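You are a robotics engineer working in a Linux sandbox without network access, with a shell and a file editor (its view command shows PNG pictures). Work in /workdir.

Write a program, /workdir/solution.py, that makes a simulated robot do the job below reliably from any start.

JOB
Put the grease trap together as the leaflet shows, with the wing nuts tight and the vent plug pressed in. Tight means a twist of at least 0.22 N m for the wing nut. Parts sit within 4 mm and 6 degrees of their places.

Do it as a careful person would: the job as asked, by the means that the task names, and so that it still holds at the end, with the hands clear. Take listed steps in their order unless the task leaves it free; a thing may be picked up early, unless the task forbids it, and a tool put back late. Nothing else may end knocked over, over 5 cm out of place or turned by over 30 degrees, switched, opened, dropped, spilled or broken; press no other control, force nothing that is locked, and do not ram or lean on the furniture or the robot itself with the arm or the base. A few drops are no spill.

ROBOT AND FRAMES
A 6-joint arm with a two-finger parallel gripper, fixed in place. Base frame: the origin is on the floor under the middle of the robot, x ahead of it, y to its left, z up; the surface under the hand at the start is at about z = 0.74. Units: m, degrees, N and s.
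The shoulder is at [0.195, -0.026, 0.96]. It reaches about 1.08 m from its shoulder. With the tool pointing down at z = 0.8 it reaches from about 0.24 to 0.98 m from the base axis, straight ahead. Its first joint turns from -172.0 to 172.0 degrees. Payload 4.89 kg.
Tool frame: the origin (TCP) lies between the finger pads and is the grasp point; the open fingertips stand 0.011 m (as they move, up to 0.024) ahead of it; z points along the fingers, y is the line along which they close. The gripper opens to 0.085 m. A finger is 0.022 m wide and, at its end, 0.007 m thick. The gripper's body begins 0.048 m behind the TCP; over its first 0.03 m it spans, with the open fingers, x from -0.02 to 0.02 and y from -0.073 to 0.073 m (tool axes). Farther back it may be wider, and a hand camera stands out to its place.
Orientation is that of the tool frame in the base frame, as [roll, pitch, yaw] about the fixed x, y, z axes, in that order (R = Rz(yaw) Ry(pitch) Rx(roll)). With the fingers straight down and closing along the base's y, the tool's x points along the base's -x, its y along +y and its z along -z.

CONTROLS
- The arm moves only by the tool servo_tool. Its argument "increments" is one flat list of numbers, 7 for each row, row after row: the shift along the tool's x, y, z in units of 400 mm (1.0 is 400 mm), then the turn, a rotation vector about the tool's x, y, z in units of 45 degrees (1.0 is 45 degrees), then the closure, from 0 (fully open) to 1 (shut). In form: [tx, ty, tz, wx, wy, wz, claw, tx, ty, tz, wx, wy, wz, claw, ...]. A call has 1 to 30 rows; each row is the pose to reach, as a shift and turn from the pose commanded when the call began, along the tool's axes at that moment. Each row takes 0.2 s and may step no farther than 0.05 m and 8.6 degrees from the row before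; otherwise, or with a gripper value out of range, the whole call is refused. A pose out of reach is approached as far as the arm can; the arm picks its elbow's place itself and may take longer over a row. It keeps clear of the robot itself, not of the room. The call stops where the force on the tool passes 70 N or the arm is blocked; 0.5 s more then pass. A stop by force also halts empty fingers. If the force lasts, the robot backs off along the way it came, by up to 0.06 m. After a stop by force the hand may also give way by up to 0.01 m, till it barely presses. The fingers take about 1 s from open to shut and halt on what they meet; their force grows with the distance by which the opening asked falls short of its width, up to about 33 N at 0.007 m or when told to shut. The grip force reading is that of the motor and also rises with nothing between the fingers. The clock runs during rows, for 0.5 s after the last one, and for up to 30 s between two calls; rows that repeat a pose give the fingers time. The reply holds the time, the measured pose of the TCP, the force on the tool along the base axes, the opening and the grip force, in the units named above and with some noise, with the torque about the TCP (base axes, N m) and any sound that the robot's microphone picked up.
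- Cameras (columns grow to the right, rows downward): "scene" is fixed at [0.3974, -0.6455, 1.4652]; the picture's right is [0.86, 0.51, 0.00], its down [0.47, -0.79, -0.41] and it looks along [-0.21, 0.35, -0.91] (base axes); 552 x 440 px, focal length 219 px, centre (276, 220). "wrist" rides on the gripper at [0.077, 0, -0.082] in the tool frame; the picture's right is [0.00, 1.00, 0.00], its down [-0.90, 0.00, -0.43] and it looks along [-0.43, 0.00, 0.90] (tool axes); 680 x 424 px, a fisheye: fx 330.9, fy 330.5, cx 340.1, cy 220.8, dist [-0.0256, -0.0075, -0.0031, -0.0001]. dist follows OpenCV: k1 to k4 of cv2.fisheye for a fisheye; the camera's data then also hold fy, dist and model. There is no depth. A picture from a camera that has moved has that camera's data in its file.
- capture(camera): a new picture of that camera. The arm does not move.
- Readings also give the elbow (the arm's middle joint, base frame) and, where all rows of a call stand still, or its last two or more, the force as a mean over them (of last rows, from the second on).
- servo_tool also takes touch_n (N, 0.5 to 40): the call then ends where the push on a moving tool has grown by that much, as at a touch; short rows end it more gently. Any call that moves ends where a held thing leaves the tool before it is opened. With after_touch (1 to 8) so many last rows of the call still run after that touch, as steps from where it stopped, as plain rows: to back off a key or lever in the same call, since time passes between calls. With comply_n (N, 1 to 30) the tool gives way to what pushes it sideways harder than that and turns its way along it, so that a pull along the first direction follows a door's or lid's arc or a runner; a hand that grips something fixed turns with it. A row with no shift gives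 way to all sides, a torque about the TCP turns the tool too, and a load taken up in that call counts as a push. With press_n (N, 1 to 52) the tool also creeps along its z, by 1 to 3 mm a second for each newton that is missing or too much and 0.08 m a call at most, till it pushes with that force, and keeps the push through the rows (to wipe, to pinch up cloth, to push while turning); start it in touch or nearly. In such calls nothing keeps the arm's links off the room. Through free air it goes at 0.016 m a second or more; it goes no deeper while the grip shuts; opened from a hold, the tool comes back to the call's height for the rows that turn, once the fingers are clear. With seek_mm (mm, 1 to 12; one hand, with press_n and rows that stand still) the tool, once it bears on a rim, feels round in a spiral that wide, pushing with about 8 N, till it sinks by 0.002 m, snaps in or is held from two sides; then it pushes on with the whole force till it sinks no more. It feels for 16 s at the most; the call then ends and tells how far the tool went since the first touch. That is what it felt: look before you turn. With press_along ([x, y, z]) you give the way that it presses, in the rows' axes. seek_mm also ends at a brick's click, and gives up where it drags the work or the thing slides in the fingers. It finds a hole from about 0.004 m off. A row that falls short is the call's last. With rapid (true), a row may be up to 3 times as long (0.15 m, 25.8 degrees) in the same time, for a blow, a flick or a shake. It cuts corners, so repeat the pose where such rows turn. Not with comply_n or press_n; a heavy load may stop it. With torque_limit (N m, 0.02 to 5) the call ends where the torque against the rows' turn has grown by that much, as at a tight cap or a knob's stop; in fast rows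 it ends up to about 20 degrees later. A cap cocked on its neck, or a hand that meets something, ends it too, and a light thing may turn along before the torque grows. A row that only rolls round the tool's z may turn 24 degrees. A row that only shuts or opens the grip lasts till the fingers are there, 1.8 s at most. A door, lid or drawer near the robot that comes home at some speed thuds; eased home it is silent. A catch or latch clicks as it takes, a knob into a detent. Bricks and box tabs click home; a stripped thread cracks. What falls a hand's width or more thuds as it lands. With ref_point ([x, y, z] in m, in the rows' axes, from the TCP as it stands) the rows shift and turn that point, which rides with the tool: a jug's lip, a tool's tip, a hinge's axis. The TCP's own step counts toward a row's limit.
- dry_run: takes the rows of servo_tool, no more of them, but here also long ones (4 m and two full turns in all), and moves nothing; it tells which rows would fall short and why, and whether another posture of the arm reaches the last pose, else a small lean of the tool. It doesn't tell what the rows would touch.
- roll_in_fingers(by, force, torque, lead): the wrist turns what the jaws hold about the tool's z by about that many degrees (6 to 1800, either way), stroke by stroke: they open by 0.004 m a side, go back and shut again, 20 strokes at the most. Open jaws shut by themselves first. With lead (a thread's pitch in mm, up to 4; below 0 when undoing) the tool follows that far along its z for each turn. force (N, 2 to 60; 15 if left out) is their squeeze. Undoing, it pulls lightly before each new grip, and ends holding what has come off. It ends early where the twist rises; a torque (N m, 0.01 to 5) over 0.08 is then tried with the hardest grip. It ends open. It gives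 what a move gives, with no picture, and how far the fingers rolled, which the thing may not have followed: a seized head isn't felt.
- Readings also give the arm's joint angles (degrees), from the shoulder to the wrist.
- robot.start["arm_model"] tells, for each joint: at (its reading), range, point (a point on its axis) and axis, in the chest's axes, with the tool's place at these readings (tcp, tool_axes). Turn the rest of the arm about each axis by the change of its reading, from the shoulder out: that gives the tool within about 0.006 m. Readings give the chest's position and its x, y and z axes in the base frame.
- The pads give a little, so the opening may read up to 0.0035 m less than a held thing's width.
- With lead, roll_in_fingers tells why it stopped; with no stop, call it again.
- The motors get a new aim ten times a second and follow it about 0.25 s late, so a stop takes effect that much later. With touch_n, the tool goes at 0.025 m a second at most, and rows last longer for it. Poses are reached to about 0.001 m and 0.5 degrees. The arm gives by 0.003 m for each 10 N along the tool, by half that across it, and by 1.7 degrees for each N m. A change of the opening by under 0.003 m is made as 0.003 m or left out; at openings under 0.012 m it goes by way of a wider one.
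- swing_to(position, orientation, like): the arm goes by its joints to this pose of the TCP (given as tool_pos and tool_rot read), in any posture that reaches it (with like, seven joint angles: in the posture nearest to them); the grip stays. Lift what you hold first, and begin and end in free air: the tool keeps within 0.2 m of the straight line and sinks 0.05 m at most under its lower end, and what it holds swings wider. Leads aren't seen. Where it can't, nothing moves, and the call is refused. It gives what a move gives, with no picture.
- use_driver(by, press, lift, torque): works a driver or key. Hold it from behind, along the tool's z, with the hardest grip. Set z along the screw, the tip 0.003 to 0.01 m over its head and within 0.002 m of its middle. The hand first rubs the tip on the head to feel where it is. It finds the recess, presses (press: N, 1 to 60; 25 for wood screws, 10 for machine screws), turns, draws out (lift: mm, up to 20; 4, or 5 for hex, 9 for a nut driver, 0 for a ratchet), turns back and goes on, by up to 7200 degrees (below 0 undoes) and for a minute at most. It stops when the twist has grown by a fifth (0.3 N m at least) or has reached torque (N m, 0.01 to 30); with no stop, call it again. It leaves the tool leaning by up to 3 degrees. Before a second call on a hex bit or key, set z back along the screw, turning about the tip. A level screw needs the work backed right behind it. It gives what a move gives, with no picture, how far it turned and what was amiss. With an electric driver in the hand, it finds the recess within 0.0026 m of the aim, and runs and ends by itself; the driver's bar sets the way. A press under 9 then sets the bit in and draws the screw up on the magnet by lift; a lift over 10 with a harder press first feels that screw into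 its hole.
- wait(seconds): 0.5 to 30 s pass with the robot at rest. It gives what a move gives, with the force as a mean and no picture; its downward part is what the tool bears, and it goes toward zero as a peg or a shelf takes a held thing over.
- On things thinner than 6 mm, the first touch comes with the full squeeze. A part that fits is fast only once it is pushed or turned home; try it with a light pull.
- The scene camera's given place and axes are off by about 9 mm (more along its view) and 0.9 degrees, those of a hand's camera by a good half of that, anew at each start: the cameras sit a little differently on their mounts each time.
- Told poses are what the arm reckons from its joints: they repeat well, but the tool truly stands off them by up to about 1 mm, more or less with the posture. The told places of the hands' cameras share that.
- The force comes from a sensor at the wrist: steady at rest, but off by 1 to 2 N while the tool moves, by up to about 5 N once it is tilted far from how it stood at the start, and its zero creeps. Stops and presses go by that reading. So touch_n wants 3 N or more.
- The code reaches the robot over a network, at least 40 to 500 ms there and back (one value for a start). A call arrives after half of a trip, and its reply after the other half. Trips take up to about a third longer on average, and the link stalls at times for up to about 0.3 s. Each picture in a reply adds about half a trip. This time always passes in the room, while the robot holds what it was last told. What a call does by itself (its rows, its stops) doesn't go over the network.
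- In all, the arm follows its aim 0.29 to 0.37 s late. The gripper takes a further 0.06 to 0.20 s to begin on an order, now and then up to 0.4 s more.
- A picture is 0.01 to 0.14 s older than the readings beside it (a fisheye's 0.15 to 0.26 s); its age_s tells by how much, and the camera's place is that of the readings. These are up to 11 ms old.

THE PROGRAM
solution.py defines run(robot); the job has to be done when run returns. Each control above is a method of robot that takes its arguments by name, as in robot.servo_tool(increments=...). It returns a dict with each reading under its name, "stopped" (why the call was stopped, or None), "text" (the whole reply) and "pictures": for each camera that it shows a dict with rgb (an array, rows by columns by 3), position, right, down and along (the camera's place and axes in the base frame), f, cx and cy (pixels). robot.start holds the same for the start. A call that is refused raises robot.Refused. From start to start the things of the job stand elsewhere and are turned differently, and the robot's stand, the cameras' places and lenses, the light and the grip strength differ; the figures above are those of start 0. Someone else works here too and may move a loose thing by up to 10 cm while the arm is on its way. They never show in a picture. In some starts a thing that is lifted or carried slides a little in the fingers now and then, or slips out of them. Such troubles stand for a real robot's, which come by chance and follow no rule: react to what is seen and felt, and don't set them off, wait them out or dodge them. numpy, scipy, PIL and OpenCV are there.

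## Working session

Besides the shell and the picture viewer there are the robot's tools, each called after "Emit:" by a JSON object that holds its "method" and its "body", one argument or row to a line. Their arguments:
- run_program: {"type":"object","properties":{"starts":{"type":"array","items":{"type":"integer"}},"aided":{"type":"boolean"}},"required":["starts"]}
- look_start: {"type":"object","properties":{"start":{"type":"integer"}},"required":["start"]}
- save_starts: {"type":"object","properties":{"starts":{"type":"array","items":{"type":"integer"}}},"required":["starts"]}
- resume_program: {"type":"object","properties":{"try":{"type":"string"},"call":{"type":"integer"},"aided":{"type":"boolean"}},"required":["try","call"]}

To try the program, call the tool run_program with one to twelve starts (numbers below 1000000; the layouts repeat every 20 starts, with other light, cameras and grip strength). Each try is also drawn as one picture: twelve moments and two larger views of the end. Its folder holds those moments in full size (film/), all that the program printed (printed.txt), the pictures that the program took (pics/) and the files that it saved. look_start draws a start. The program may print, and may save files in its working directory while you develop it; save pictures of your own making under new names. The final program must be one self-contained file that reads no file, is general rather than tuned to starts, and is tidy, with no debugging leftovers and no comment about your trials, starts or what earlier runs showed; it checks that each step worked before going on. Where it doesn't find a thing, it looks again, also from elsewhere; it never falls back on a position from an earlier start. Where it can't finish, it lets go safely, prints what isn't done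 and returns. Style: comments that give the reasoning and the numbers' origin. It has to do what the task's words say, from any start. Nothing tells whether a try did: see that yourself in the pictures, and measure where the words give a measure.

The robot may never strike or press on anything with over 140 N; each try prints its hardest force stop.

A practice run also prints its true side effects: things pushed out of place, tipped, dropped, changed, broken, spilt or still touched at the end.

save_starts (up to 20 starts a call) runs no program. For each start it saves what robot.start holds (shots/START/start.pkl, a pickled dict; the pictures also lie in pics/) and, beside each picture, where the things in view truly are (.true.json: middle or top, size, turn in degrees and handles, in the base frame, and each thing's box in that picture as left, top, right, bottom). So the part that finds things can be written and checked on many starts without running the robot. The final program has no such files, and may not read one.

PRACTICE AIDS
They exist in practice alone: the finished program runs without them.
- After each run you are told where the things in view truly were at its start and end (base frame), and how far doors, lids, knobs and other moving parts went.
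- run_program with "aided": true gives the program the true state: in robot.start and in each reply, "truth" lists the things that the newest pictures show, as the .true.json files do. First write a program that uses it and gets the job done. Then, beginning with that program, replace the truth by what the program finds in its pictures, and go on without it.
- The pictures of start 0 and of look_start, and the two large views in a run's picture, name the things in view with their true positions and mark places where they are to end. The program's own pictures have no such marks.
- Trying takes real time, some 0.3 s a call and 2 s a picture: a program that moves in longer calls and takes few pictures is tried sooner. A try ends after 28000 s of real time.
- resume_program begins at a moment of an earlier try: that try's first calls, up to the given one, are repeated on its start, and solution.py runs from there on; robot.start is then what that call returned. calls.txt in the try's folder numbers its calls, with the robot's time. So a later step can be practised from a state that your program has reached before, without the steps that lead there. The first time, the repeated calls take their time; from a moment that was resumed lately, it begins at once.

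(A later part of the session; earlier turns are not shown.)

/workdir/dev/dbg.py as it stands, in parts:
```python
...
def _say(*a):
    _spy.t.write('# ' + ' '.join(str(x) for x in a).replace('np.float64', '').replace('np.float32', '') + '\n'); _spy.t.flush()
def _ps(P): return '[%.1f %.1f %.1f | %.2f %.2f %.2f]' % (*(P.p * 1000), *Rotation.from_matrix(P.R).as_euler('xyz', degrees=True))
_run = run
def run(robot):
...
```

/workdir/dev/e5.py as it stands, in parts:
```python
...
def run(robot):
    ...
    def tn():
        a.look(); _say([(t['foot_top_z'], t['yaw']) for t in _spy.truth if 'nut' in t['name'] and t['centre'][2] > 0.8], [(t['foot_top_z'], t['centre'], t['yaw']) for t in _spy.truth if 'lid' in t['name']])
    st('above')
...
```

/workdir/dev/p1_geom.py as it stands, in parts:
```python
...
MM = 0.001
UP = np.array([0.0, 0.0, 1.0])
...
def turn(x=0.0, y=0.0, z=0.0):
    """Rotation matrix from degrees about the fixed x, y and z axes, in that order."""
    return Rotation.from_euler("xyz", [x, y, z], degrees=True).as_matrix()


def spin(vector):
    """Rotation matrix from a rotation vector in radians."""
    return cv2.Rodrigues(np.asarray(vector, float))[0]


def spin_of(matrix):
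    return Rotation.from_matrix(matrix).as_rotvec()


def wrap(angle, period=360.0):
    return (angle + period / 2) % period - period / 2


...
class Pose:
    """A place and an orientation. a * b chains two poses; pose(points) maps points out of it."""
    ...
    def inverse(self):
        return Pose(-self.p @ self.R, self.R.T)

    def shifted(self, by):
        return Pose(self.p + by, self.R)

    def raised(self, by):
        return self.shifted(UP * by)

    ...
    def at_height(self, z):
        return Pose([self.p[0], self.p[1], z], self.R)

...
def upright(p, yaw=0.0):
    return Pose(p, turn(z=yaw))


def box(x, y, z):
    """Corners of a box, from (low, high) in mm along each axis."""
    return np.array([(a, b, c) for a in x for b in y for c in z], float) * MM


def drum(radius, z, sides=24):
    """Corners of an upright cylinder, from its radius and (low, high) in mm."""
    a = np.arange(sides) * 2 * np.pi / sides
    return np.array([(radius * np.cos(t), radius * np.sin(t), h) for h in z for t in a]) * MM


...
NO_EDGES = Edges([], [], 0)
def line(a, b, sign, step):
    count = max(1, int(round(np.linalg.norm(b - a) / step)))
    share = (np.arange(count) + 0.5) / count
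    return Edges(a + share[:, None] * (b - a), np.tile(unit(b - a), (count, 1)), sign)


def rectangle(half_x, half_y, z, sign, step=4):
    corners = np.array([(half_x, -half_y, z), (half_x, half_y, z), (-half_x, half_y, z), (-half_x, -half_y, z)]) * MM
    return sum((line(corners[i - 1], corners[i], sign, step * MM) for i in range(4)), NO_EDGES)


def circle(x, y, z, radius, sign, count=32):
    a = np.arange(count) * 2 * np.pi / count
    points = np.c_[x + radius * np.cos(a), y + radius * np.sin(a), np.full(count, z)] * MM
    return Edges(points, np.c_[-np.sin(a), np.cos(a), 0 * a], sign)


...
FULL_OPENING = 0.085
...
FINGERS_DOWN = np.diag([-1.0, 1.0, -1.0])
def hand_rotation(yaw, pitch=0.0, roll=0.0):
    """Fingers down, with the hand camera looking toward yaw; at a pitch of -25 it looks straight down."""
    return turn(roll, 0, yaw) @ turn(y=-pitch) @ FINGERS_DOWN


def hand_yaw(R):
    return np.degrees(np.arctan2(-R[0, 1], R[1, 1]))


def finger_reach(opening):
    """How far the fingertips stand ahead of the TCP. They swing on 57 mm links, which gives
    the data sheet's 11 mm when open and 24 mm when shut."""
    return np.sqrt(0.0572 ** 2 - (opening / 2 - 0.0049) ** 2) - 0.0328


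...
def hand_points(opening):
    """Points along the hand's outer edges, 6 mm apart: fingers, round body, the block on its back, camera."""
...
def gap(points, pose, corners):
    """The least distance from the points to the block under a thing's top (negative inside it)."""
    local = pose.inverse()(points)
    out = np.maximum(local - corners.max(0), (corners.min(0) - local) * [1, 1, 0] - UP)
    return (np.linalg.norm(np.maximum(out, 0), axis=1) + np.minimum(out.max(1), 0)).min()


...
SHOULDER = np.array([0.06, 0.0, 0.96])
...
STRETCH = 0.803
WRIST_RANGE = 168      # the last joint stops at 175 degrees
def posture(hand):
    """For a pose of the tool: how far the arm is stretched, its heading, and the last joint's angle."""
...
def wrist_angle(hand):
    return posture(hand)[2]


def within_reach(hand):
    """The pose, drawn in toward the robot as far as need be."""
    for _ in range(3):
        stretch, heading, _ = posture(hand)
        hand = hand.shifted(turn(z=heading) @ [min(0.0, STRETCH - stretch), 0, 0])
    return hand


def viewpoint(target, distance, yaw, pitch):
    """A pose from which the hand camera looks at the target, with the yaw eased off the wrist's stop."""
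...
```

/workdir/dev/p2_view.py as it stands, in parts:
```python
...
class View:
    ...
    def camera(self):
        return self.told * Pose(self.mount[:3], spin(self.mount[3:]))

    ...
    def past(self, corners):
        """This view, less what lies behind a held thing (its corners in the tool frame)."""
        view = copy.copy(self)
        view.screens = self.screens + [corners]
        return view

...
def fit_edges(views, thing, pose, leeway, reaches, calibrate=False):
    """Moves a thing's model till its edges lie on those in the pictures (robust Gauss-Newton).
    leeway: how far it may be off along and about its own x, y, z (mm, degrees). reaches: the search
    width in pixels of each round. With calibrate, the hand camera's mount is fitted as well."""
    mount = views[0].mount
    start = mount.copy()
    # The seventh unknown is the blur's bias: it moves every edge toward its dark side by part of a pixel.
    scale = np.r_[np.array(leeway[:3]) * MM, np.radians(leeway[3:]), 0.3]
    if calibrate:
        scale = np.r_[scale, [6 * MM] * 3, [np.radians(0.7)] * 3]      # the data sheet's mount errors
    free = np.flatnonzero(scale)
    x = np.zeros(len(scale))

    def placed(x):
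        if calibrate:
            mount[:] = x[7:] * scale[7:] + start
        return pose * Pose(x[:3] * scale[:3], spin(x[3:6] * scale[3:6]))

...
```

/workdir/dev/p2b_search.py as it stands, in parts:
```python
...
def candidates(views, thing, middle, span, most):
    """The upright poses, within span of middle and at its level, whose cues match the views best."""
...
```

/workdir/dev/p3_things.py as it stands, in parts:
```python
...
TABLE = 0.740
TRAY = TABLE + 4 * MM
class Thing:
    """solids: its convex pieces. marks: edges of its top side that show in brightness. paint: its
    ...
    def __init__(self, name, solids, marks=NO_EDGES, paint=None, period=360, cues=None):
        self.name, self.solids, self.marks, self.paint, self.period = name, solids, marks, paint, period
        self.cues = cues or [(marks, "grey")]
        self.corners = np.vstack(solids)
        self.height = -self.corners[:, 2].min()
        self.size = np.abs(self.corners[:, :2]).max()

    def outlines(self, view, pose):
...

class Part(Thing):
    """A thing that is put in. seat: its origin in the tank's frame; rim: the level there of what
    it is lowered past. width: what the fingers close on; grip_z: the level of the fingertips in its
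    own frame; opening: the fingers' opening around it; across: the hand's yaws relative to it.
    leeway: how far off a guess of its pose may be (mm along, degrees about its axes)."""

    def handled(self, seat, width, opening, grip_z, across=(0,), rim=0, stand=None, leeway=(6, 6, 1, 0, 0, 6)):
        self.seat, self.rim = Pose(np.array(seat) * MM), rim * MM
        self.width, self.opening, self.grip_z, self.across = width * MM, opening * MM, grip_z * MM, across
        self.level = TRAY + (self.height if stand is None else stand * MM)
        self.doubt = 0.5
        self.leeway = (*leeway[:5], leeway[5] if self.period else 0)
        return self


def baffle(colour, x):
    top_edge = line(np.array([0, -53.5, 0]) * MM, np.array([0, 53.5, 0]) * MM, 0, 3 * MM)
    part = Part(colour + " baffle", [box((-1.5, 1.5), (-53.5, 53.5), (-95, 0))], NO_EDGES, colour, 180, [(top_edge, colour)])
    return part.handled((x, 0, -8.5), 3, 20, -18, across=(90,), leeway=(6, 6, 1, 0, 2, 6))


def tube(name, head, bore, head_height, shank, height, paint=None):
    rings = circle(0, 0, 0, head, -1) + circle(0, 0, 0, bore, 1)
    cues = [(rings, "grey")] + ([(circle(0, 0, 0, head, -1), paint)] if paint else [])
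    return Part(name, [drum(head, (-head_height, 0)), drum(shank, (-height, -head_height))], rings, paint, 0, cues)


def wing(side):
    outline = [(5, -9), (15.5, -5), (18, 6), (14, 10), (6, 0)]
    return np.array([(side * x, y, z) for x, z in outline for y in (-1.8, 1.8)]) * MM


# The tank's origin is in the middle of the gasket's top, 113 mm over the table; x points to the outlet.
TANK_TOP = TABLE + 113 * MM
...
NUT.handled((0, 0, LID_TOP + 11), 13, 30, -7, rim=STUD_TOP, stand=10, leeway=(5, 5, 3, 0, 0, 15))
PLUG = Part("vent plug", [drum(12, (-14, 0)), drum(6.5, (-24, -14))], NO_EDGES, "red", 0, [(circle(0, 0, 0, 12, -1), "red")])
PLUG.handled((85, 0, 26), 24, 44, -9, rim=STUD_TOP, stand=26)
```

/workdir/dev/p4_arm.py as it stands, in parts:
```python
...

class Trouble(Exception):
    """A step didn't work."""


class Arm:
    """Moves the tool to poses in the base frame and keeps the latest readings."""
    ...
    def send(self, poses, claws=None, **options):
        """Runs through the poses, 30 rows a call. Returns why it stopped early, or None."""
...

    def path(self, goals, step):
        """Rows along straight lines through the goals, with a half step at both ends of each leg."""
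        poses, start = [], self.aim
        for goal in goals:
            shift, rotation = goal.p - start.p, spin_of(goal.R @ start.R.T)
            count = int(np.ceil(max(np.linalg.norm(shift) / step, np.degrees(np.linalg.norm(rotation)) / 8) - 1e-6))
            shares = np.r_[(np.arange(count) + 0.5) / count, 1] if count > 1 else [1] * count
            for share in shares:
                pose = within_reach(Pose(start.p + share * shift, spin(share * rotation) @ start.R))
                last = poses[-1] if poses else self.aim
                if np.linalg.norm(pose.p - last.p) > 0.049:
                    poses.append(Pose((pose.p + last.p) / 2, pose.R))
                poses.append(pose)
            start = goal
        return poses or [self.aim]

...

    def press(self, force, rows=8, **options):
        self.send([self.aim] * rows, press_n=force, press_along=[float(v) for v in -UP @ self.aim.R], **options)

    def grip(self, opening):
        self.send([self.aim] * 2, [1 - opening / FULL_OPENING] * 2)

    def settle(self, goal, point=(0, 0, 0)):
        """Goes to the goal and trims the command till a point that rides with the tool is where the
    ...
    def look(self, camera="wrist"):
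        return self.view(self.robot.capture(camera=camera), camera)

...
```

```bash
cd /workdir/dev; mkdir -p old; cp p*.py old/
python3 - <<'E'
import re
s=open('p3_things.py').read()
a=s.index('class Part(Thing):'); b=s.index('def tube(')
s=s[:a]+'''class Part(Thing):
    """A thing that is put in. The fingers close along its y."""

    def handled(self, width, opening, grip_z, rim, slack=2.5, push=8, stand=None, leeway=(6, 6, 3, 0, 0, 6), doubt=0.6):
        """width: what the fingers close on; opening: theirs around it; grip_z: the fingertips' level.
        rim: the level, in the tank's frame, at which its foot meets the narrowest place. slack: how
        far short of its seat it may be let go. push: the newtons that seat it. stand: its origin's
        height over a tray. leeway: how far off a guess of its pose may be (mm along, degrees about
        its axes). doubt: a fit with less support than this is not the part."""
        self.width, self.opening, self.grip_z, self.rim, self.slack = np.array([width, opening, grip_z, rim, slack]) * MM
        self.level = TRAY + (self.height if stand is None else stand * MM)
        self.leeway = (*leeway[:5], leeway[5] if self.period else 0)
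        self.push, self.doubt = push, doubt
        return self

    def grasp(self, pitch=0, roll=0):
        """The tool's pose in the part's frame. A leaning hand turns about a point 7 mm up the pads."""
        R = hand_rotation(0, pitch, roll)
        return Pose(UP * (self.grip_z + 7 * MM) - R[:, 2] * (finger_reach(self.width) - 7 * MM), R)


def baffle(colour):
    top_edge = line(np.array([-53.5, 0, 0]) * MM, np.array([53.5, 0, 0]) * MM, 0, 3 * MM)
    part = Part(colour + " baffle", [box((-53.5, 53.5), (-1.5, 1.5), (-95, 0))], NO_EDGES, colour, 180, [(top_edge, colour)])
    # In a stiff grip a baffle can bind in the last 8 mm of its slots; let go, it sinks the rest.
    return part.handled(3, 20, -18, rim=-4, slack=10, leeway=(6, 6, 1, 2, 0, 6))


'''+s[b:]
a=s.index('# The tank\'s origin')
s=s[:a]+'''def at(x, y, z, yaw=0):
    return upright(np.array([x, y, z]) * MM, yaw)


# The tank's origin is in the middle of the gasket's top, 113 mm over the table; x points to the outlet.
TANK_TOP = TABLE + 113 * MM
STUD_TOP, LID_TOP = 19, 3
STUDS = [(138, 48), (-138, -48), (138, -48), (-138, 48)]      # crosswise, so that the lid is drawn down evenly
GASKET = rectangle(131, 64, 0, 1)
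WALLS = [box((-152, 152), (56 * s, 72 * s), (-113, 0)) for s in (1, -1)]
WALLS += [box((123 * s, 152 * s), (-72, 72), (-113, 0)) for s in (1, -1)]
WALLS += [box((x - 3, x + 3), (y - 3, y + 3), (0, STUD_TOP)) for x, y in STUDS]
TANK = Thing("tank", WALLS, GASKET, period=180, cues=[(GASKET + rectangle(148, 72, 0, 0, 8), "grey")])
# Only the cup's ring, which is off the middle, tells the empty tank's ends apart.
CUP_RING = Thing("cup ring", WALLS, circle(36, 0, -33.5, 29.5, 0, 48) + circle(36, 0, -33.5, 25.5, 0, 48))

BLUE, YELLOW, GREEN = baffle("blue"), baffle("yellow"), baffle("green")
BASKET = Part("strainer basket", [box((-28, 28), (-28, 28), (-90, 0))],
              rectangle(28, 28, 0, -1) + rectangle(26, 26, 0, 1), None, 90,
              [(rectangle(29, 29, 0, -1) + rectangle(25, 25, 0, 1), "grey")]).handled(56, 70, -15, rim=-55, doubt=0.7)
CUP = tube("skimming cup", 27.5, 21.3, 20, 23.5, 65, "orange").handled(55, 70, -14, rim=-30)
INLET = tube("inlet pipe", 18, 10.6, 24, 13.5, 54).handled(35, 50, -15, rim=-30, doubt=0.7)
OUTLET = tube("outlet pipe", 18, 10.6, 24, 13.5, 84).handled(35, 50, -15, rim=-30, doubt=0.7)

# The lid's origin is in the middle of its plate; x points to the vent. It may lie aslant on its tray's rails.
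VENT = Thing("vent", [drum(11.5, (0, 8))], circle(85, 0, 8, 7.1, 1, 24))
PLATE = rectangle(148, 72, 0, 0, 6)
LID = Part("lid", [box((-148, 148), (-72, 72), (-3, 0)), box((-43, 43), (-8, 8), (20, 30))],
           sum((circle(x, y, 0, 4.1, 1, 10) for x, y in STUDS), PLATE), None, 180, [(PLATE + rectangle(43, 8, 29, 1), "grey")])
LID.handled(16, 35, 12, rim=STUD_TOP, stand=9, leeway=(6, 6, 5, 4, 4, 4), doubt=0.55)

# A nut's origin is on top of its hub, with x along the wings, which rise 10 mm above it. Held by the
# hub, it stays in line with the tool, and once the hub slips the pads drive the wings.
NUT = Part("wing nut", [drum(6.5, (-11, 0), 16), wing(1), wing(-1)], circle(0, 0, 0, 3.3, 1, 14), "brass", 180,
           [(rectangle(18, 3, 0, -1, 2) + circle(0, 0, 0, 6.5, -1, 16), "brass")])
NUT.handled(13, 30, -7, rim=STUD_TOP, stand=10, leeway=(5, 5, 3, 0, 0, 15), doubt=0.46)
PLUG = Part("vent plug", [drum(12, (-14, 0)), drum(6.5, (-24, -14))], NO_EDGES, "red", 0, [(circle(0, 0, 0, 12, -1), "red")])
PLUG.handled(24, 44, -9, rim=STUD_TOP, slack=2, push=28, stand=26)      # push fits take 24 N at most

# The leaflet's steps 2 to 8, with each part's seat in the tank's frame. Within a step the nearer
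# part on the tray comes first. A nut's seat is where it rests on the start of the thread.
STEPS = [(YELLOW, at(-3, 0, -8.5, 90)), (GREEN, at(75, 0, -8.5, 90)), (BLUE, at(-75, 0, -8.5, 90)),
         (BASKET, at(-39, 0, -13.5)), (CUP, at(36, 0, -13)), (OUTLET, at(102, 0, -9.5)), (INLET, at(-102, 0, -9.5)),
         (LID, at(0, 0, LID_TOP)), *[(NUT, at(x, y, 21)) for x, y in STUDS], (PLUG, at(85, 0, 26))]
'''
s=s.replace("        self.size = np.abs(self.corners[:, :2]).max()\n","        self.top = self.corners[:, 2].max()\n        self.size = np.abs(self.corners[:, :2]).max()\n")
open('p3_things.py','w').write(s)

s=open('p4_arm.py').read()
a=s.index('    def path('); b=s.index('    def press(')
s=s[:a]+'''    def path(self, goals, step=0.04, start=None):
        """Rows along straight lines through the goals, with a half step at both ends of each leg."""
        start = start or self.aim
        poses = [start]
        for goal in goals:
            shift, rotation = goal.p - start.p, spin_of(goal.R @ start.R.T)
            count = int(np.ceil(max(np.linalg.norm(shift) / step, np.degrees(np.linalg.norm(rotation)) / 8) - 1e-6))
            shares = np.r_[(np.arange(count) + 0.5) / count, 1] if count > 1 else [1] * count
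            for share in shares:
                pose = within_reach(Pose(start.p + share * shift, spin(share * rotation) @ start.R))
                if np.linalg.norm(pose.p - poses[-1].p) > 0.049:
                    poses.append(Pose((pose.p + poses[-1].p) / 2, pose.R))
                poses.append(pose)
            start = goal
        return poses[1:] or poses

    def run(self, poses, claws=None):
        """Through free air, where any stop is a trouble."""
        stopped = self.send(poses, claws)
        if stopped:
            raise Trouble(f"the arm was stopped: {stopped}")

    def move(self, *goals, step=0.04):
        poses = self.path(goals, step)
        self.run(poses + poses[-1:])

    def travel(self, goal, height, opening=None):
        """Up to the height, across and down to the goal. The hand turns in the sense that doesn't take
        the last joint past its stop, and the fingers move to the opening only up there, in free air."""
        start = self.aim
        (_, heading, angle), (_, end_heading, end_angle) = posture(start), posture(goal)
        yaw, end_yaw = hand_yaw(start.R), hand_yaw(goal.R)
        sweep = angle - end_angle + wrap(end_heading - heading)
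        sweep += wrap(end_yaw - yaw - sweep)
        lean, end_lean = turn(z=-yaw) @ start.R, turn(z=-end_yaw) @ goal.R
        a, b = start.at_height(max(start.p[2], height)), goal.at_height(max(goal.p[2], height))
        legs = int(abs(sweep) // 120) + 1
        way = [Pose(a.p + s * (b.p - a.p), turn(z=yaw + s * sweep) @ spin(s * spin_of(end_lean @ lean.T)) @ lean)
               for s in np.arange(1, legs + 1) / legs]
        over = self.path([a, *way])
        down = self.path([goal], start=over[-1])
        claw = self.claw if opening is None else 1 - opening / FULL_OPENING
        self.run(over + over[-1:] + down + down[-1:], [self.claw] * len(over) + [claw] * (len(down) + 2))

    def lower(self, to, step=3 * MM):
        """Straight down to a height; says whether it ended early, at a touch. The stop comes 0.3 s
        late and the arm gives 0.3 mm a newton, so at 3 mm a row the force peaks near 20 N."""
        return self.send(self.path([self.aim.at_height(to)], step), touch_n=TOUCH) is not None

'''+s[b:]
s=s.replace('''class Trouble(Exception):''','''TOUCH = 5      # newtons; the sensor is off by up to 2 while the tool moves


class Trouble(Exception):''')
open('p4_arm.py','w').write(s)

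s=open('p2_view.py').read()
s=s.replace("[6 * MM] * 3, [np.radians(0.7)] * 3]      # the data sheet's mount errors","[8 * MM] * 3, [np.radians(0.9)] * 3]      # the data sheet's mount errors")
open('p2_view.py','w').write(s)
E
cat > p5_find.py <<'E'


# ----------------------------------------------------------------------------------------------
# Finding things
# ----------------------------------------------------------------------------------------------

ROUGH, FINE = (8, 5, 3, 2), (4, 3, 2)      # search widths in pixels, round by round
CLEAR = 0.93                               # at this height the empty hand passes over the finished trap
MOVED = 0.13                               # how far around its last place a thing is looked for first


def apart(a, b):
    return np.linalg.norm(a.p[:2] - b.p[:2])


def best_of(fits):
    return max(fits, key=lambda fit: fit.support, default=None)


def facing(views, pose, mark):
    """The pose or its half turn, whichever clearly shows the mark; None if neither does."""
    poses = pose, pose.turned(180)
    a, b = (fit_edges(views, mark, p, (1.5, 1.5, 1.5, 0, 0, 0), (3, 2)).support for p in poses)
    _say('facing', mark.name, round(a, 2), round(b, 2))  #DBG
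    return poses[int(b > a)] if abs(a - b) > 0.17 else None


def matches(views, part, middle, span, most=4):
    """The places within span of middle at which the views show the part, best first."""
    poses = candidates(views, part, np.r_[middle[:2], part.level], span, most)
    fits = [fit_edges(views, part, pose, part.leeway, FINE) for pose in poses]
    _say('matches', part.name, [(_ps(f.pose), round(f.support, 2), f.count) for f in fits if f.support > 0.4])  #DBG
    found = []
    for fit in sorted(fits, key=lambda fit: -fit.support):
        if fit.support > part.doubt and fit.count > 20 and all(apart(fit.pose, pose) > 12 * MM for pose in found):
            found.append(fit.pose)
    return found


def gasket_in(view, middle, span):
    """The tank as a single view of an uncorrected camera shows it, which leaves its height in doubt."""
    return best_of(fit_edges([view], TANK, pose, (10, 10, 15, 0, 0, 3), ROUGH) for rise in (-18, -9, 0, 9, 18)
                   for pose in candidates([view], TANK, np.r_[middle[:2], TANK_TOP + rise * MM], span, 1))


class Bench:
    """Knows where the tank and the loose parts are, and looks for them."""

    def __init__(self, arm):
        self.arm = arm
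        self.tank = None
        self.landmark = TANK, Pose()      # what the tank is followed by, and where that is in its frame
        self.fitted = []                  # (part, seat) of what is in the tank
        self.places = {}                  # part: where loose ones were last seen

    def look_at(self, target, distance, yaw, pitch):
        self.arm.travel(viewpoint(target, distance, yaw, pitch), CLEAR, FULL_OPENING)
        return self.arm.look()

    def heading(self):
        return np.degrees(np.arctan2(*(self.tank.p - SHOULDER)[1::-1]))

    def from_above(self):
        return viewpoint(self.tank.p + turn(z=self.heading()) @ [0.06, 0, 0], 0.36, self.heading(), -15)

    def look_over(self, ahead, left, across):
        """A view of the bench at a place relative to the tank. The fingers hide the picture's far part,
        so the camera aims 80 mm beyond the middle of what it is to show."""
        yaw = self.heading() + across
        middle = self.tank.p + turn(z=self.heading()) @ [ahead, left, -0.07]
        return self.look_at(middle + turn(z=yaw) @ [0.08, 0, 0], 0.42, yaw, -5)

    def find_tank(self):
        """Looks in the latest pictures, then all round from higher up, and confirms each sighting from
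        above. The hand only turns on the spot for that, since nothing is known yet about the walls."""
        arm = self.arm
        views = [arm.view(arm.robot.start, camera) for camera in ("scene", "wrist")]
        for angle in (0, 80, 160, -80, -160, None):
            fit = best_of(fit for view in views for pose in candidates([view], TANK, np.array([0.4, 0, TANK_TOP]), 0.8, 2)
                          if (fit := fit_edges([view], TANK, pose, (10, 10, 15, 0, 0, 3), (3, 2, 2))).count > 140)
            _say('tank?', fit and (_ps(fit.pose), round(fit.support, 2), fit.count))  #DBG
            if fit and fit.support > 0.87:
                self.tank = fit.pose.at_height(TANK_TOP)
                arm.travel(self.from_above(), CLEAR, FULL_OPENING)
                view = arm.look()
                fit = gasket_in(view, self.tank.p, MOVED)
                _say('tank above', fit and (_ps(fit.pose), round(fit.support, 2), fit.count))  #DBG
                if fit and fit.support > 0.75:
                    self.tank = fit.pose.at_height(TANK_TOP)
                    return view
            if angle is not None:
                high = Pose([*arm.aim.p[:2], 1.15], hand_rotation(posture(arm.aim)[1] - angle, 10))
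                arm.travel(high, 1.15, FULL_OPENING)
                views = [arm.look("scene"), arm.look()]
        raise Trouble("the tank wasn't found")

    def survey(self):
        """Takes an overview and corrects the hand camera's mount on the tank: views from opposite
        sides, near and far, only agree on the gasket's place once the mount is right."""
        mount = self.arm.mount
        for _ in range(3):
            mount[:] = 0
            views = [self.find_tank(), self.look_over(0.03, 0.3, 0), self.look_over(0.03, 0.3, 90)]
            yaw = self.heading() + 90 + wrap(self.tank.yaw - self.heading(), 180)
            near = [self.look_at(self.tank.p, 0.2, yaw + half, -22) for half in (0, 180)]
            views += near + [self.look_over(0.03, -0.3, -90), self.look_over(0.03, -0.3, 0)]
            a, b = (gasket_in(view, self.tank.p, MOVED) for view in near)
            if not (a and b):
                continue
            # The mount's error shifts the two opposite views oppositely, so their mean is a good first guess.
            tank = a.pose.shifted((b.pose.p - a.pose.p) / 2).at_height(TANK_TOP)
            mount[:3] = (tank.p - a.pose.p) @ near[0].camera.R
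            for seen in near, views:
                fit = fit_edges(seen, TANK, tank, (10, 10, 0.1, 0, 0, 3), (8, 6, 4, 3, 2), calibrate=True)
                tank = fit.pose.at_height(TANK_TOP)
            _say('tank', _ps(fit.pose), round(fit.support, 2), fit.count, list(mount.round(5)))  #DBG
            self.tank = facing(near, tank, CUP_RING)
            if fit.support > 0.9 and self.tank:
                for part in dict(STEPS):
                    self.note_places(part, views)
                return
        raise Trouble("the tank couldn't be measured")

    def follow_tank(self, view):
        """Brings the tank's pose up to date; says whether the view showed it. A tank that was pushed
        along its length still fits its long edges, so other places are always tried as well."""
        thing, offset = self.landmark
        expected = self.tank * offset
        fit = fit_edges([view], thing, expected, (2, 2, 0, 0, 0, 0.5), FINE)
        other = best_of(fit_edges([view], thing, pose, (6, 6, 0, 0, 0, 3), FINE)
                        for pose in candidates([view], thing, expected.p, MOVED, 2))
        _say('follow', _ps(expected.inverse() * fit.pose), round(fit.support, 2), fit.count, other and (_ps(expected.inverse() * other.pose), round(other.support, 2), other.count))  #DBG
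        if other and other.count > 50 and other.support > max(fit.support + 0.08, 0.75):
            fit = other
        elif fit.count < 40 or fit.support < 0.6:
            return False
        pose = upright(fit.pose.p, expected.yaw + wrap(fit.pose.yaw - expected.yaw, 180))
        self.tank = pose * offset.inverse()
        return True

    def over_tank(self, pose):
        return gap(pose.p[None], self.tank, TANK.corners + UP) < 0

    def note_places(self, part, views):
        poses = matches(views, part, self.tank.p, 0.62, 12 if part is NUT else 4)
        self.places[part] = [pose for pose in poses if not self.over_tank(pose)][:4 if part is NUT else 1]

    def place_of(self, part):
        """Where such a part was last seen. If nowhere, the bench is searched side by side, each from two directions."""
        for ahead, left in (0.03, 0.3), (0.03, -0.3), (-0.15, 0.12), (-0.15, -0.12), (0.1, 0):
            if not self.places[part]:
                self.note_places(part, [self.look_over(ahead, left, across) for across in (0, np.copysign(90, left))])
        if not self.places[part]:
            raise Trouble(f"no {part.name} was found")
        return self.places[part][0]

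    def forget(self, part, pose):
        self.places[part] = [place for place in self.places[part] if apart(place, pose) > 20 * MM]

    def obstacles(self, but=None):
        """All that is known to stand on the bench, as (pose, corners), less what is at the place but."""
        things = [(TANK, self.tank)] + [(part, self.tank * seat) for part, seat in self.fitted]
        things += [(part, pose) for part, poses in self.places.items() for pose in poses
                   if but is None or apart(pose, but) > 12 * MM]
        return [(pose, solid) for thing, pose in things for solid in thing.solids]
E
cat > p6_job.py <<'E'


# ----------------------------------------------------------------------------------------------
# The job
# ----------------------------------------------------------------------------------------------

CARRY = 0.905      # the height of a carried part's foot: 15 mm over the lid's handle on the tank
TIGHT = 0.33       # N m: half as much again as is asked, for the thread's friction and the sensor's error
TRIES = 5


def awkward(hand, points, obstacles):
    """A cost for working at this pose, in units of a millimetre of room that is lacking."""
    stretch, heading, angle = posture(hand.raised(0.03))
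    points = hand(points)
    room = min(gap(points, pose, corners) for pose, corners in obstacles) / MM
    # The leaflet and the wall stand behind the kit, so the camera is best kept on the robot's side.
    outward = max(0.0, -np.cos(np.radians(hand_yaw(hand.R) - heading)))
    return (0.3 * max(0, 15 - room) + 3 * max(0, 5 - room) + 3 * outward + 0.005 * abs(angle)
            + 10 * max(0, stretch - STRETCH) / MM + 20 * max(0, abs(angle) - WRIST_RANGE + 4))


def rolled(start, degrees, sink=0.0, rate=24):
    """Rows that roll the tool about its z, which tightens for positive degrees, and sink it along z."""
    count = int(np.ceil(abs(degrees) / rate))
    return [start * Pose([0, 0, sink * k / count], turn(z=degrees * k / count)) for k in range(1, count + 1)]


class Job:
    def __init__(self, robot):
        self.arm = Arm(robot)
        self.bench = Bench(self.arm)
        self.part = None           # what is in the hand
        self.held = None           # its pose in the tool frame
        self.bias = None           # from its pose as the hand camera shows it to the true one
        self.origin = None         # where it was taken from

    def plan(self, part, pose, seat):
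        """The least awkward way to take the part and put it in: its pose and its seat, each turned
        to suit the hand, and the grasp. The hand leans only where reach or room call for it."""
        points, seat_pose = hand_points(part.opening), self.bench.tank * seat
        loose, fixed = self.bench.obstacles(but=pose), self.bench.obstacles()
        loose, fixed = ([o for o in group if gap(p.p[None], *o) < 0.2] + group[:1] for group, p in ((loose, pose), (fixed, seat_pose)))
        rolls = (0, 10, -10, 20, -20) if part is NUT else (0,)
        ways = []
        for pitch in 0, 10, -10, -20, -30:
            # In the tank there is room for the fingers only along the seat's y; a nut may go on any way round.
            put = {j: awkward(seat_pose.turned(j) * part.grasp(pitch), points, fixed)
                   for j in range(0, 360, 90 if part is NUT else 180)}
            for k, roll in product(range(0, 360, part.period or 15), rolls):
                j = k if part is LID else min(put, key=put.get)
                grasp = part.grasp(pitch, roll)
                cost = awkward(pose.turned(k) * grasp, points, loose) + put[j] + 0.3 * abs(pitch) + 0.5 * abs(roll)
                ways.append((cost, pose.turned(k), grasp, seat.turned(j)))
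        best = min(ways, key=lambda way: way[0])
        _say('plan', part.name, 'cost %.1f' % best[0], 'tilt %.0f' % best[2].tilt, 'j6 %.0f' % wrist_angle(best[1] * best[2]))  #DBG
        return best[1:]

    def approach(self, part, seat):
        """Brings the open fingers over the part. It is measured from two views at right angles, the
        second from just over it; they agree only if it hasn't been moved in between."""
        arm, bench = self.arm, self.bench
        for _ in range(TRIES):
            place = bench.place_of(part)
            pose, grasp, _ = self.plan(part, place, seat)
            yaw = bench.heading() + wrap(pose.yaw + 90 - bench.heading(), 180)
            far = bench.look_at(place.p, 1.07 - place.p[2], yaw, 0)
            bench.forget(part, place)
            found = [pose for pose in matches([far], part, place.p, MOVED) if not bench.over_tank(pose)]
            if part is LID:
                found = [pose for pose in (facing([far], pose, VENT) for pose in found) if pose]
            if not found:
                continue
            place = min(found, key=lambda pose: apart(pose, place)) if part is NUT else found[0]
            bench.forget(part, place)
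            bench.places[part].insert(0, place)
            pose, grasp, turned_seat = self.plan(part, place, seat)
            arm.travel((pose * grasp).raised(part.top - part.grip_z + 15 * MM), CLEAR, part.opening)
            near = arm.look()
            fit = fit_edges([far, near], part, pose, part.leeway, ROUGH)
            check = fit_edges([near], part, fit.pose, (0, 0, 0, 0, 0, 0), (2,))
            _say('near', _ps(pose), _ps(fit.pose), round(fit.support, 2), fit.count, round(check.support, 2), check.count); _truth(part, fit.pose)  #DBG
            if check.support > part.doubt:
                return fit.pose, grasp, turned_seat
        raise Trouble(f"the {part.name} couldn't be made out from near by")

    def holding(self, part):
        """The pads give, so the opening reads up to 3.5 mm short of the width."""
        return max(0.5 * part.width, part.width - 4 * MM) < self.arm.opening < part.width + 3 * MM

    def take(self, part, pose, grasp):
        """From just over the part: down, shut and up."""
        arm, hand = self.arm, pose * grasp
        arm.move(hand.at_height(arm.aim.p[2]))
        if arm.lower(hand.p[2]) and arm.pose.p[2] > hand.p[2] + 3 * MM:
            raise Trouble(f"the fingers met something on the way down to the {part.name}")
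        arm.grip(0)
        if not self.holding(part):
            arm.grip(part.opening)
            raise Trouble(f"the fingers missed the {part.name}")
        # The pads centre the part and square it up; only in their own plane does it stay as it lay.
        lay = arm.pose.inverse() * pose
        pitch = np.degrees(np.arctan2(-lay.R[0, 2], -lay.R[2, 2]))
        self.part, self.origin = part, pose
        self.held = Pose(lay.p * [1, 0, 1], turn(y=pitch) @ FINGERS_DOWN)
        self.bias = self.in_hand(arm.look()).pose.inverse() * arm.pose * self.held
        self.bench.forget(part, pose)
        arm.move(arm.aim.raised(20 * MM), step=5 * MM)      # gently out of its holder

    def in_hand(self, view):
        """The held part as the view shows it. It can slide in the pads' plane and turn in it."""
        fit = fit_edges([view], self.part, self.arm.pose * self.held, (4, 1, 4, 1, 4, 1 if self.part.period else 0), (14, 9, 5, 3, 2))
        _say('in hand', _ps(self.held.inverse() * self.arm.pose.inverse() * fit.pose), round(fit.support, 2), fit.count); _truth(self.part, self.arm.pose * self.held)  #DBG
        return fit

    def carry(self, goal, clearance=0.0):
        """Takes the held part to over the goal."""
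        hand = goal * self.held.inverse()
        hand = hand.raised(CARRY + clearance - goal(self.part.corners)[:, 2].min())
        self.arm.travel(hand, hand.p[2] - clearance)

    def line_up(self, seat):
        """Carries the part to over its seat, with a fresh look at both the tank and the part in the hand."""
        arm, bench, part = self.arm, self.bench, self.part
        for _ in range(TRIES):
            tank = bench.tank
            if part is LID:      # it hides what is under it, so the look is taken from beside the tank
                side = tank.R[:, 1] * np.sign(tank.R[:, 1] @ (SHOULDER - tank.p))
                self.carry((tank * seat).shifted(0.19 * side), 0.05)
            else:
                self.carry(tank * seat)
            view = arm.look()
            fit = self.in_hand(view)
            held = arm.pose.inverse() * fit.pose * self.bias
            slid = np.linalg.norm(held(part.corners) - self.held(part.corners), axis=1).max()
            _say('slid %.1f' % (slid * 1000), _ps(self.held.inverse() * held))  #DBG
            if fit.support > 0.5 and slid > 2.5 * MM:
                self.held = held
            if not bench.follow_tank(view.past(self.held(part.corners))):
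                arm.travel(bench.from_above(), CLEAR)
                bench.follow_tank(arm.look().past(self.held(part.corners)))
            elif apart(tank, bench.tank) < 10 * MM:
                if part is LID:
                    self.carry(bench.tank * seat)
                return
        raise Trouble("the tank couldn't be made out")

    def put(self, seat):
        """Lowers the held part into its seat and lets go."""
        arm, part = self.arm, self.part
        self.line_up(seat)
        goal = self.bench.tank * seat * self.held.inverse()
        entry = goal.raised(part.rim + 4 * MM - seat.p[2] + part.height)
        arm.move(goal.at_height(arm.aim.p[2]))
        if not arm.lower(entry.p[2], 0.02):
            arm.settle(entry, self.held([0, 0, -part.height]))
            arm.lower(goal.p[2] - 4 * MM)
        _say('down', _ps(seat.inverse() * self.bench.tank.inverse() * arm.pose * self.held))  #DBG
        if self.holding(part) and arm.pose.p[2] > goal.p[2] + part.slack:
            arm.press(part.push, seek_mm=5)
            _say('sought', _ps(seat.inverse() * self.bench.tank.inverse() * arm.pose * self.held))  #DBG
        if not self.holding(part) or arm.pose.p[2] > goal.p[2] + part.slack:
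            raise Trouble(f"the {part.name} didn't go into its place")
        arm.grip(part.opening)
        self.part = None

    def feel(self, part, seat):
        """Sets the fingertips on the part's top and pushes it home; returns how far it stands proud."""
        arm, opening = self.arm, max(0.0, part.width - 9 * MM)
        top = (self.bench.tank * seat).raised(part.top + finger_reach(opening)) * Pose(R=FINGERS_DOWN)
        above = top.raised(part.slack + 6 * MM)
        arm.travel(above, above.p[2], opening)
        if arm.lower(top.p[2] - 6 * MM, 2 * MM) and arm.pose.p[2] > top.p[2] + 1.5 * MM:
            arm.press(part.push)
        proud = arm.pose.p[2] - top.p[2]
        _say('feel', part.name, '%.1f' % (proud * 1000))  #DBG
        return proud

    def check_lid(self, seat):
        """Checks the lid by sight. From now on it hides the gasket, and the tank is followed by it."""
        bench = self.bench
        view = bench.look_at(bench.tank.p, 0.24, bench.heading() + wrap(bench.tank.yaw + 90 - bench.heading(), 180), -15)
        fit = fit_edges([view], LID, bench.tank * seat, (3, 3, 0, 0, 0, 1), ROUGH)
        lid = facing([view], fit.pose, VENT)
        _say('lid', _ps(bench.tank.inverse() * fit.pose), round(fit.support, 2), fit.count)  #DBG
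        if not lid or apart(lid, bench.tank) > 3 * MM or abs(wrap(lid.yaw - bench.tank.yaw)) > 3:
            raise Trouble("the lid isn't on as the leaflet shows")
        bench.landmark = LID, bench.tank.inverse() * lid

    def screw_down(self, seat):
        """Runs the nut that rests on its stud down to the lid and tightens it."""
        arm = self.arm
        hands = [self.bench.tank * seat.turned(half) * NUT.grasp() for half in (0, 180)]
        hand = min(hands, key=lambda hand: abs(wrist_angle(hand) + 78))
        if arm.aim.tilt > 2:
            arm.travel(hand.raised(20 * MM), hand.p[2] + 20 * MM, WINGS)
        else:
            arm.grip(WINGS)
            arm.run(rolled(arm.aim, wrist_angle(hand) - wrist_angle(arm.aim) + 1e-3))
        arm.move(hand, step=0.01)
        arm.grip(0)
        if not self.holding(NUT):
            raise Trouble("the wing nut isn't on its stud")
        # A light push during the first turn lets the thread catch.
        first = WRIST_RANGE - 3 - wrist_angle(hand)
        arm.press(4, 5)
        bound = arm.send(rolled(arm.aim, first), press_n=4, torque_limit=0.15)
        turned, top = first, Pose([*hand.p[:2], arm.aim.p[2] + MM], hand_rotation(hand_yaw(arm.aim.R)))
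        lowest = hand.p[2] - THREAD
        while not bound and turned < 3600:
            back = rolled(top, -180)
            forth = rolled(back[-1], 180, min(PITCH / 2, top.p[2] - lowest))
            bound = arm.send([top] + back + back[-1:] * 2 + forth + forth[-1:] * 2,
                             [1 - WINGS / FULL_OPENING] * 10 + [1] * 11, torque_limit=0.12)
            turned, top = turned + 180, forth[-1]
        _say('run down', round(turned), bound)  #DBG
        if not bound or turned < 1700:
            raise Trouble("the wing nut doesn't run down its thread")
        self.tighten()

    def tighten(self):
        """Turns in small steps till the twist, read at rest, is enough. It rises by about 0.015 N m a degree."""
        arm = self.arm
        arm.grip(WINGS)
        if wrist_angle(arm.aim) > 20:
            arm.run(rolled(arm.aim, -180))
        idle = arm.twist
        arm.grip(0)
        while (twist := abs(arm.twist - idle)) < TIGHT:
            if wrist_angle(arm.aim) > WRIST_RANGE - 10:
                raise Trouble("the wing nut doesn't get tight")
            rows = rolled(arm.aim, np.clip((TIGHT - twist) / 0.018, 3, 12), rate=6)
            arm.run(rows + rows[-1:] * 2)
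        _say('tight %.3f idle %.3f' % (twist, idle))  #DBG
        arm.grip(WINGS)

    def recover(self):
        """After a trouble: straight up, and an empty hand is known to be empty."""
        arm = self.arm
        if self.part and not self.holding(self.part):
            self.bench.places[self.part].insert(0, arm.pose * self.held)
            self.part = None
        arm.send(arm.path([arm.aim.at_height(max(arm.aim.p[2], CLEAR))], 0.01))

    def install(self, part, seat):
        """One step of the leaflet, tried again where it fails."""
        last = None
        for _ in range(TRIES):
            try:
                if not self.part:
                    pose, grasp, turned_seat = self.approach(part, seat)
                    self.take(part, pose, grasp)
                self.put(turned_seat)
                if part is NUT:
                    self.screw_down(turned_seat)
                elif abs(self.feel(part, turned_seat)) > 2.5 * MM:
                    raise Trouble(f"the {part.name} isn't seated")
                if part is LID:
                    self.check_lid(seat)
                self.bench.fitted.append((part, seat))
                return
            except Trouble as trouble:
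                _say('TROUBLE', trouble)  #DBG
                last = trouble
                self.recover()
        raise last

    def finish(self):
        """Puts back what is still in the hand and leaves the hand open, well over the bench."""
        arm = self.arm
        if self.part:
            self.carry(self.origin)
            arm.lower((self.origin * self.held.inverse()).p[2] - 6 * MM)
            arm.grip(self.part.opening)
        arm.travel(arm.aim.at_height(max(arm.aim.p[2], 1.02)), 1.02, FULL_OPENING)


def run(robot):
    job = Job(robot)
    try:
        job.bench.survey()
        for part, seat in STEPS:
            job.install(part, seat)
        print("The grease trap is put together.")
    except (Trouble, robot.Refused) as trouble:
        left = ", ".join(part.name for part, _ in STEPS[len(job.bench.fitted):])
        print(f"Stopped, as {trouble}. Not done: {left}.")
    try:
        job.finish()
    except (Trouble, robot.Refused) as trouble:
        print(f"The hand isn't clear, as {trouble}.")
    job.arm.look(); _say('END', [(t['name'], t['centre'], t['foot_top_z'], t['yaw'], t['tilt']) for t in _spy.truth or []])  #DBG
E
python3 - <<'E'
s=open('/workdir/dev/p3_things.py').read()
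s=s.replace('PLUG = Part(','''PITCH, THREAD = 1 * MM, 7 * MM      # the thread's lead, and the nut's way on it down to the lid
WINGS = 46 * MM                     # the opening at which the fingers swing past the wings
PLUG = Part(''')
open('/workdir/dev/p3_things.py','w').write(s)
s=open('/workdir/dev/dbg.py').read()
s=s.replace("_run = run",'''def _truth(part, pose):
    ts = [t for t in _spy.truth or [] if part.name in t['name']]
    if ts:
        c = pose([0, 0, (part.top - part.height) / 2])
        t = min(ts, key=lambda t: np.linalg.norm(t['centre'] - c))
        _say('   truth-est', ((t['centre'] - c) @ pose.R * 1000).round(0), 'yaw %.0f' % wrap(t['yaw'] - pose.yaw, 90) if part.period else '', 'tilt', t['tilt'], 'est tilt %.0f' % pose.tilt)
_run = run''')
open('/workdir/dev/dbg.py','w').write(s)
E
cat > build.sh <<'E'
#!/bin/bash
cd /workdir/dev; cat p1_geom.py p2_view.py p2b_search.py p3_things.py p4_arm.py p5_find.py p6_job.py dbg.py > ../solution.py; python3 -m py_compile ../solution.py; python3 -m pyflakes ../solution.py 2>/dev/null
E
chmod +x build.sh; ./build.sh; grep -n "stopped\|text" /workdir/runs/007_start10/calls.log | head -3; cut -c1-330 /workdir/runs/007_start10/calls.log | sed -n '1,30p'
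```

```text
12:10 t337.5 r1 {'touch_n': 5} p[0.6848, 0.0745, 0.8915] [179.8, 0.2, -20.6] F[0.5, 0.0, 0.8] M[-0.11, 0.03, 0.01] w0.0132 g28.1 j-164.9 stopped in row 1: the force on the tool changed by as much as was asked; the commanded pose now lies on the row's line, as far along as the tool got
52:30 t420.0 r21 {'torque_limit': 0.12} p[0.6854, 0.0742, 0.8848] [179.9, 0.2, 138.8] F[0.1, 0.5, 0.2] M[-0.08, 0.01, -0.1] w0.0132 g27.4 j35.8 stopped in row 15: the torque grew by the amount asked; the commanded pose is now the measured one
93:55 t458.7 r1 {'touch_n': 5} p[0.6408, 0.0194, 0.9012] [-180.0, -0.1, -171.2] F[0.2, 0.8, -2.5] M[-0.12, 0.05, 0.0] w0.0235 g27.6 j-20.2 stopped in row 1: the force on the tool changed by as much as was asked; the commanded pose now lies on the row's line, as far along as the tool got
1 t321.6 r13  p[0.5541, 0.2595, 0.8124] [179.9, -15.0, -88.9] F[0.1, 0.8, 0.6] M[-0.08, 0.02, 0.03] w0.0305 g0.0 j-70.5 
2 capture {'camera': 'wrist'} 
3 t323.7 r4  p[0.5547, 0.2357, 0.7971] [180.0, -0.3, -88.9] F[-0.1, 0.8, 0.6] M[-0.13, 0.01, 0.01] w0.0305 g0.0 j-79.6 
4 capture {'camera': 'wrist'} 
# nut [554.6 235.3 755.0 | 0.00 0.00 -88.71] 0.7740384615384616 208
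5 t326.4 r2 {'touch_n': 6} p[0.5538, 0.2352, 0.7723] [180.0, -0.3, -88.9] F[0.3, 0.6, 0.4] M[-0.08, 0.07, 0.02] w0.0305 g0.1 j-79.7 
6 t328.3 r2  p[0.5541, 0.2353, 0.7726] [-179.9, 0.2, -88.9] F[0.95, 0.99, 0.77] M[-0.05, 0.0, 0.01] w0.0132 g27.9 j-79.9 
7 t330.1 r4  p[0.5543, 0.235, 0.7923] [180.0, 0.2, -88.9] F[0.0, 0.7, -0.5] M[-0.1, 0.02, -0.01] w0.0132 g27.7 j-79.9 
8 t334.4 r17  p[0.6849, 0.0748, 0.9033] [-179.9, -0.2, -20.6] F[0.4, 0.7, 0.4] M[-0.09, 0.07, 0.02] w0.0132 g27.5 j-164.9 
9 t335.8 r2  p[0.6849, 0.0749, 0.9033] [179.9, 0.3, -20.6] F[0.3, 0.6, 0.6] M[-0.08, 0.05, 0.02] w0.0132 g27.9 j-164.8 
# above foot [137.6  48.5  21.7] j6 -164.8 F [0.3 0.6 0.6] M [-0.08, 0.05, 0.02]
10 t337.5 r1 {'touch_n': 5} p[0.6848, 0.0745, 0.8915] [179.8, 0.2, -20.6] F[0.5, 0.0, 0.8] M[-0.11, 0.03, 0.01] w0.0132 g28.1 j-164.9 stopped in row 1: the force on the tool changed by as much as was asked; the commanded pose now lies on the row's line, as far along as the tool got
# touch foot [137.4  48.1   9.9] j6 -164.9 F [0.5 0.  0.8] M [-0.11, 0.03, 0.01]
11 t339.4 r5 {'press_n': 4} p[0.6848, 0.0745, 0.8915] [179.8, 0.2, -20.6] F[-0.28, 0.3, 3.88] M[-0.12, 0.1, 0.01] w0.0132 g27.7 j-164.9 
# pressed foot [137.4  48.1   9.9] j6 -164.9 F [-0.28  0.3   3.88] M [-0.12, 0.1, 0.01]
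12 capture {'camera': 'wrist'} 
# [([0.863, 0.884], -20.0)] [([0.854, 0.888], [0.557, 0.007, 0.871], 9.0)]
13 t344.2 r14 {'press_n': 4, 'torque_limit': 0.15} p[0.6848, 0.0739, 0.8906] [-180.0, 0.3, 9.4] F[-0.4, -1.3, 4.5] M[-0.03, 0.11, 0.04] w0.0132 g27.5 j165.1 
# turned foot [137.1  47.6   9. ] j6 165.1 F [-0.4 -1.3  4.5] M [-0.03, 0.11, 0.04]
14 capture {'camera': 'wrist'} 
# [([0.862, 0.883], 10.0)] [([0.854, 0.888], [0.557, 0.007, 0.871], 9.0)]
15 t350.7 r21 {'torque_limit': 0.12} p[0.6859, 0.0741, 0.8895] [-180.0, -0.1, 9.2] F[3.23, 0.55, 0.03] M[-0.12, -0.05, 0.04] w0.0132 g27.3 j165.2 
# turned foot [138.4  47.6   7.9] j6 165.2 F [3.23 0.55 0.03] M [-0.12, -0.05, 0.04]
16 capture {'camera': 'wrist'} 
# [([0.862, 0.883], -171.0)] [([0.854, 0.888], [0.557, 0.007, 0.871], 9.0)]
17 t358.0 r21 {'torque_limit': 0.12} p[0.6864, 0.0742, 0.8891] [179.8, -0.3, 9.4] F[3.21, 0.28, 0.04] M[-0.11, -0.06, 0.03] w0.0132 g28.0 j165.1 
# turned foot [139.1  47.6   7.5] j6 165.1 F [3.21 0.28 0.04] M [-0.11, -0.06, 0.03]
18 t364.8 r21 {'torque_limit': 0.12} p[0.686, 0.0742, 0.8886] [179.9, -0.1, 9.4] F[3.5, 0.33, 0.04] M[-0.08, -0.03, 0.04] w0.0132 g28.2 j165.1 
# turned foot [138.6  47.7   7. ] j6 165.1 F [3.5  0.33 0.04] M [-0.08, -0.03, 0.04]
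19 capture {'camera': 'wrist'} 
```

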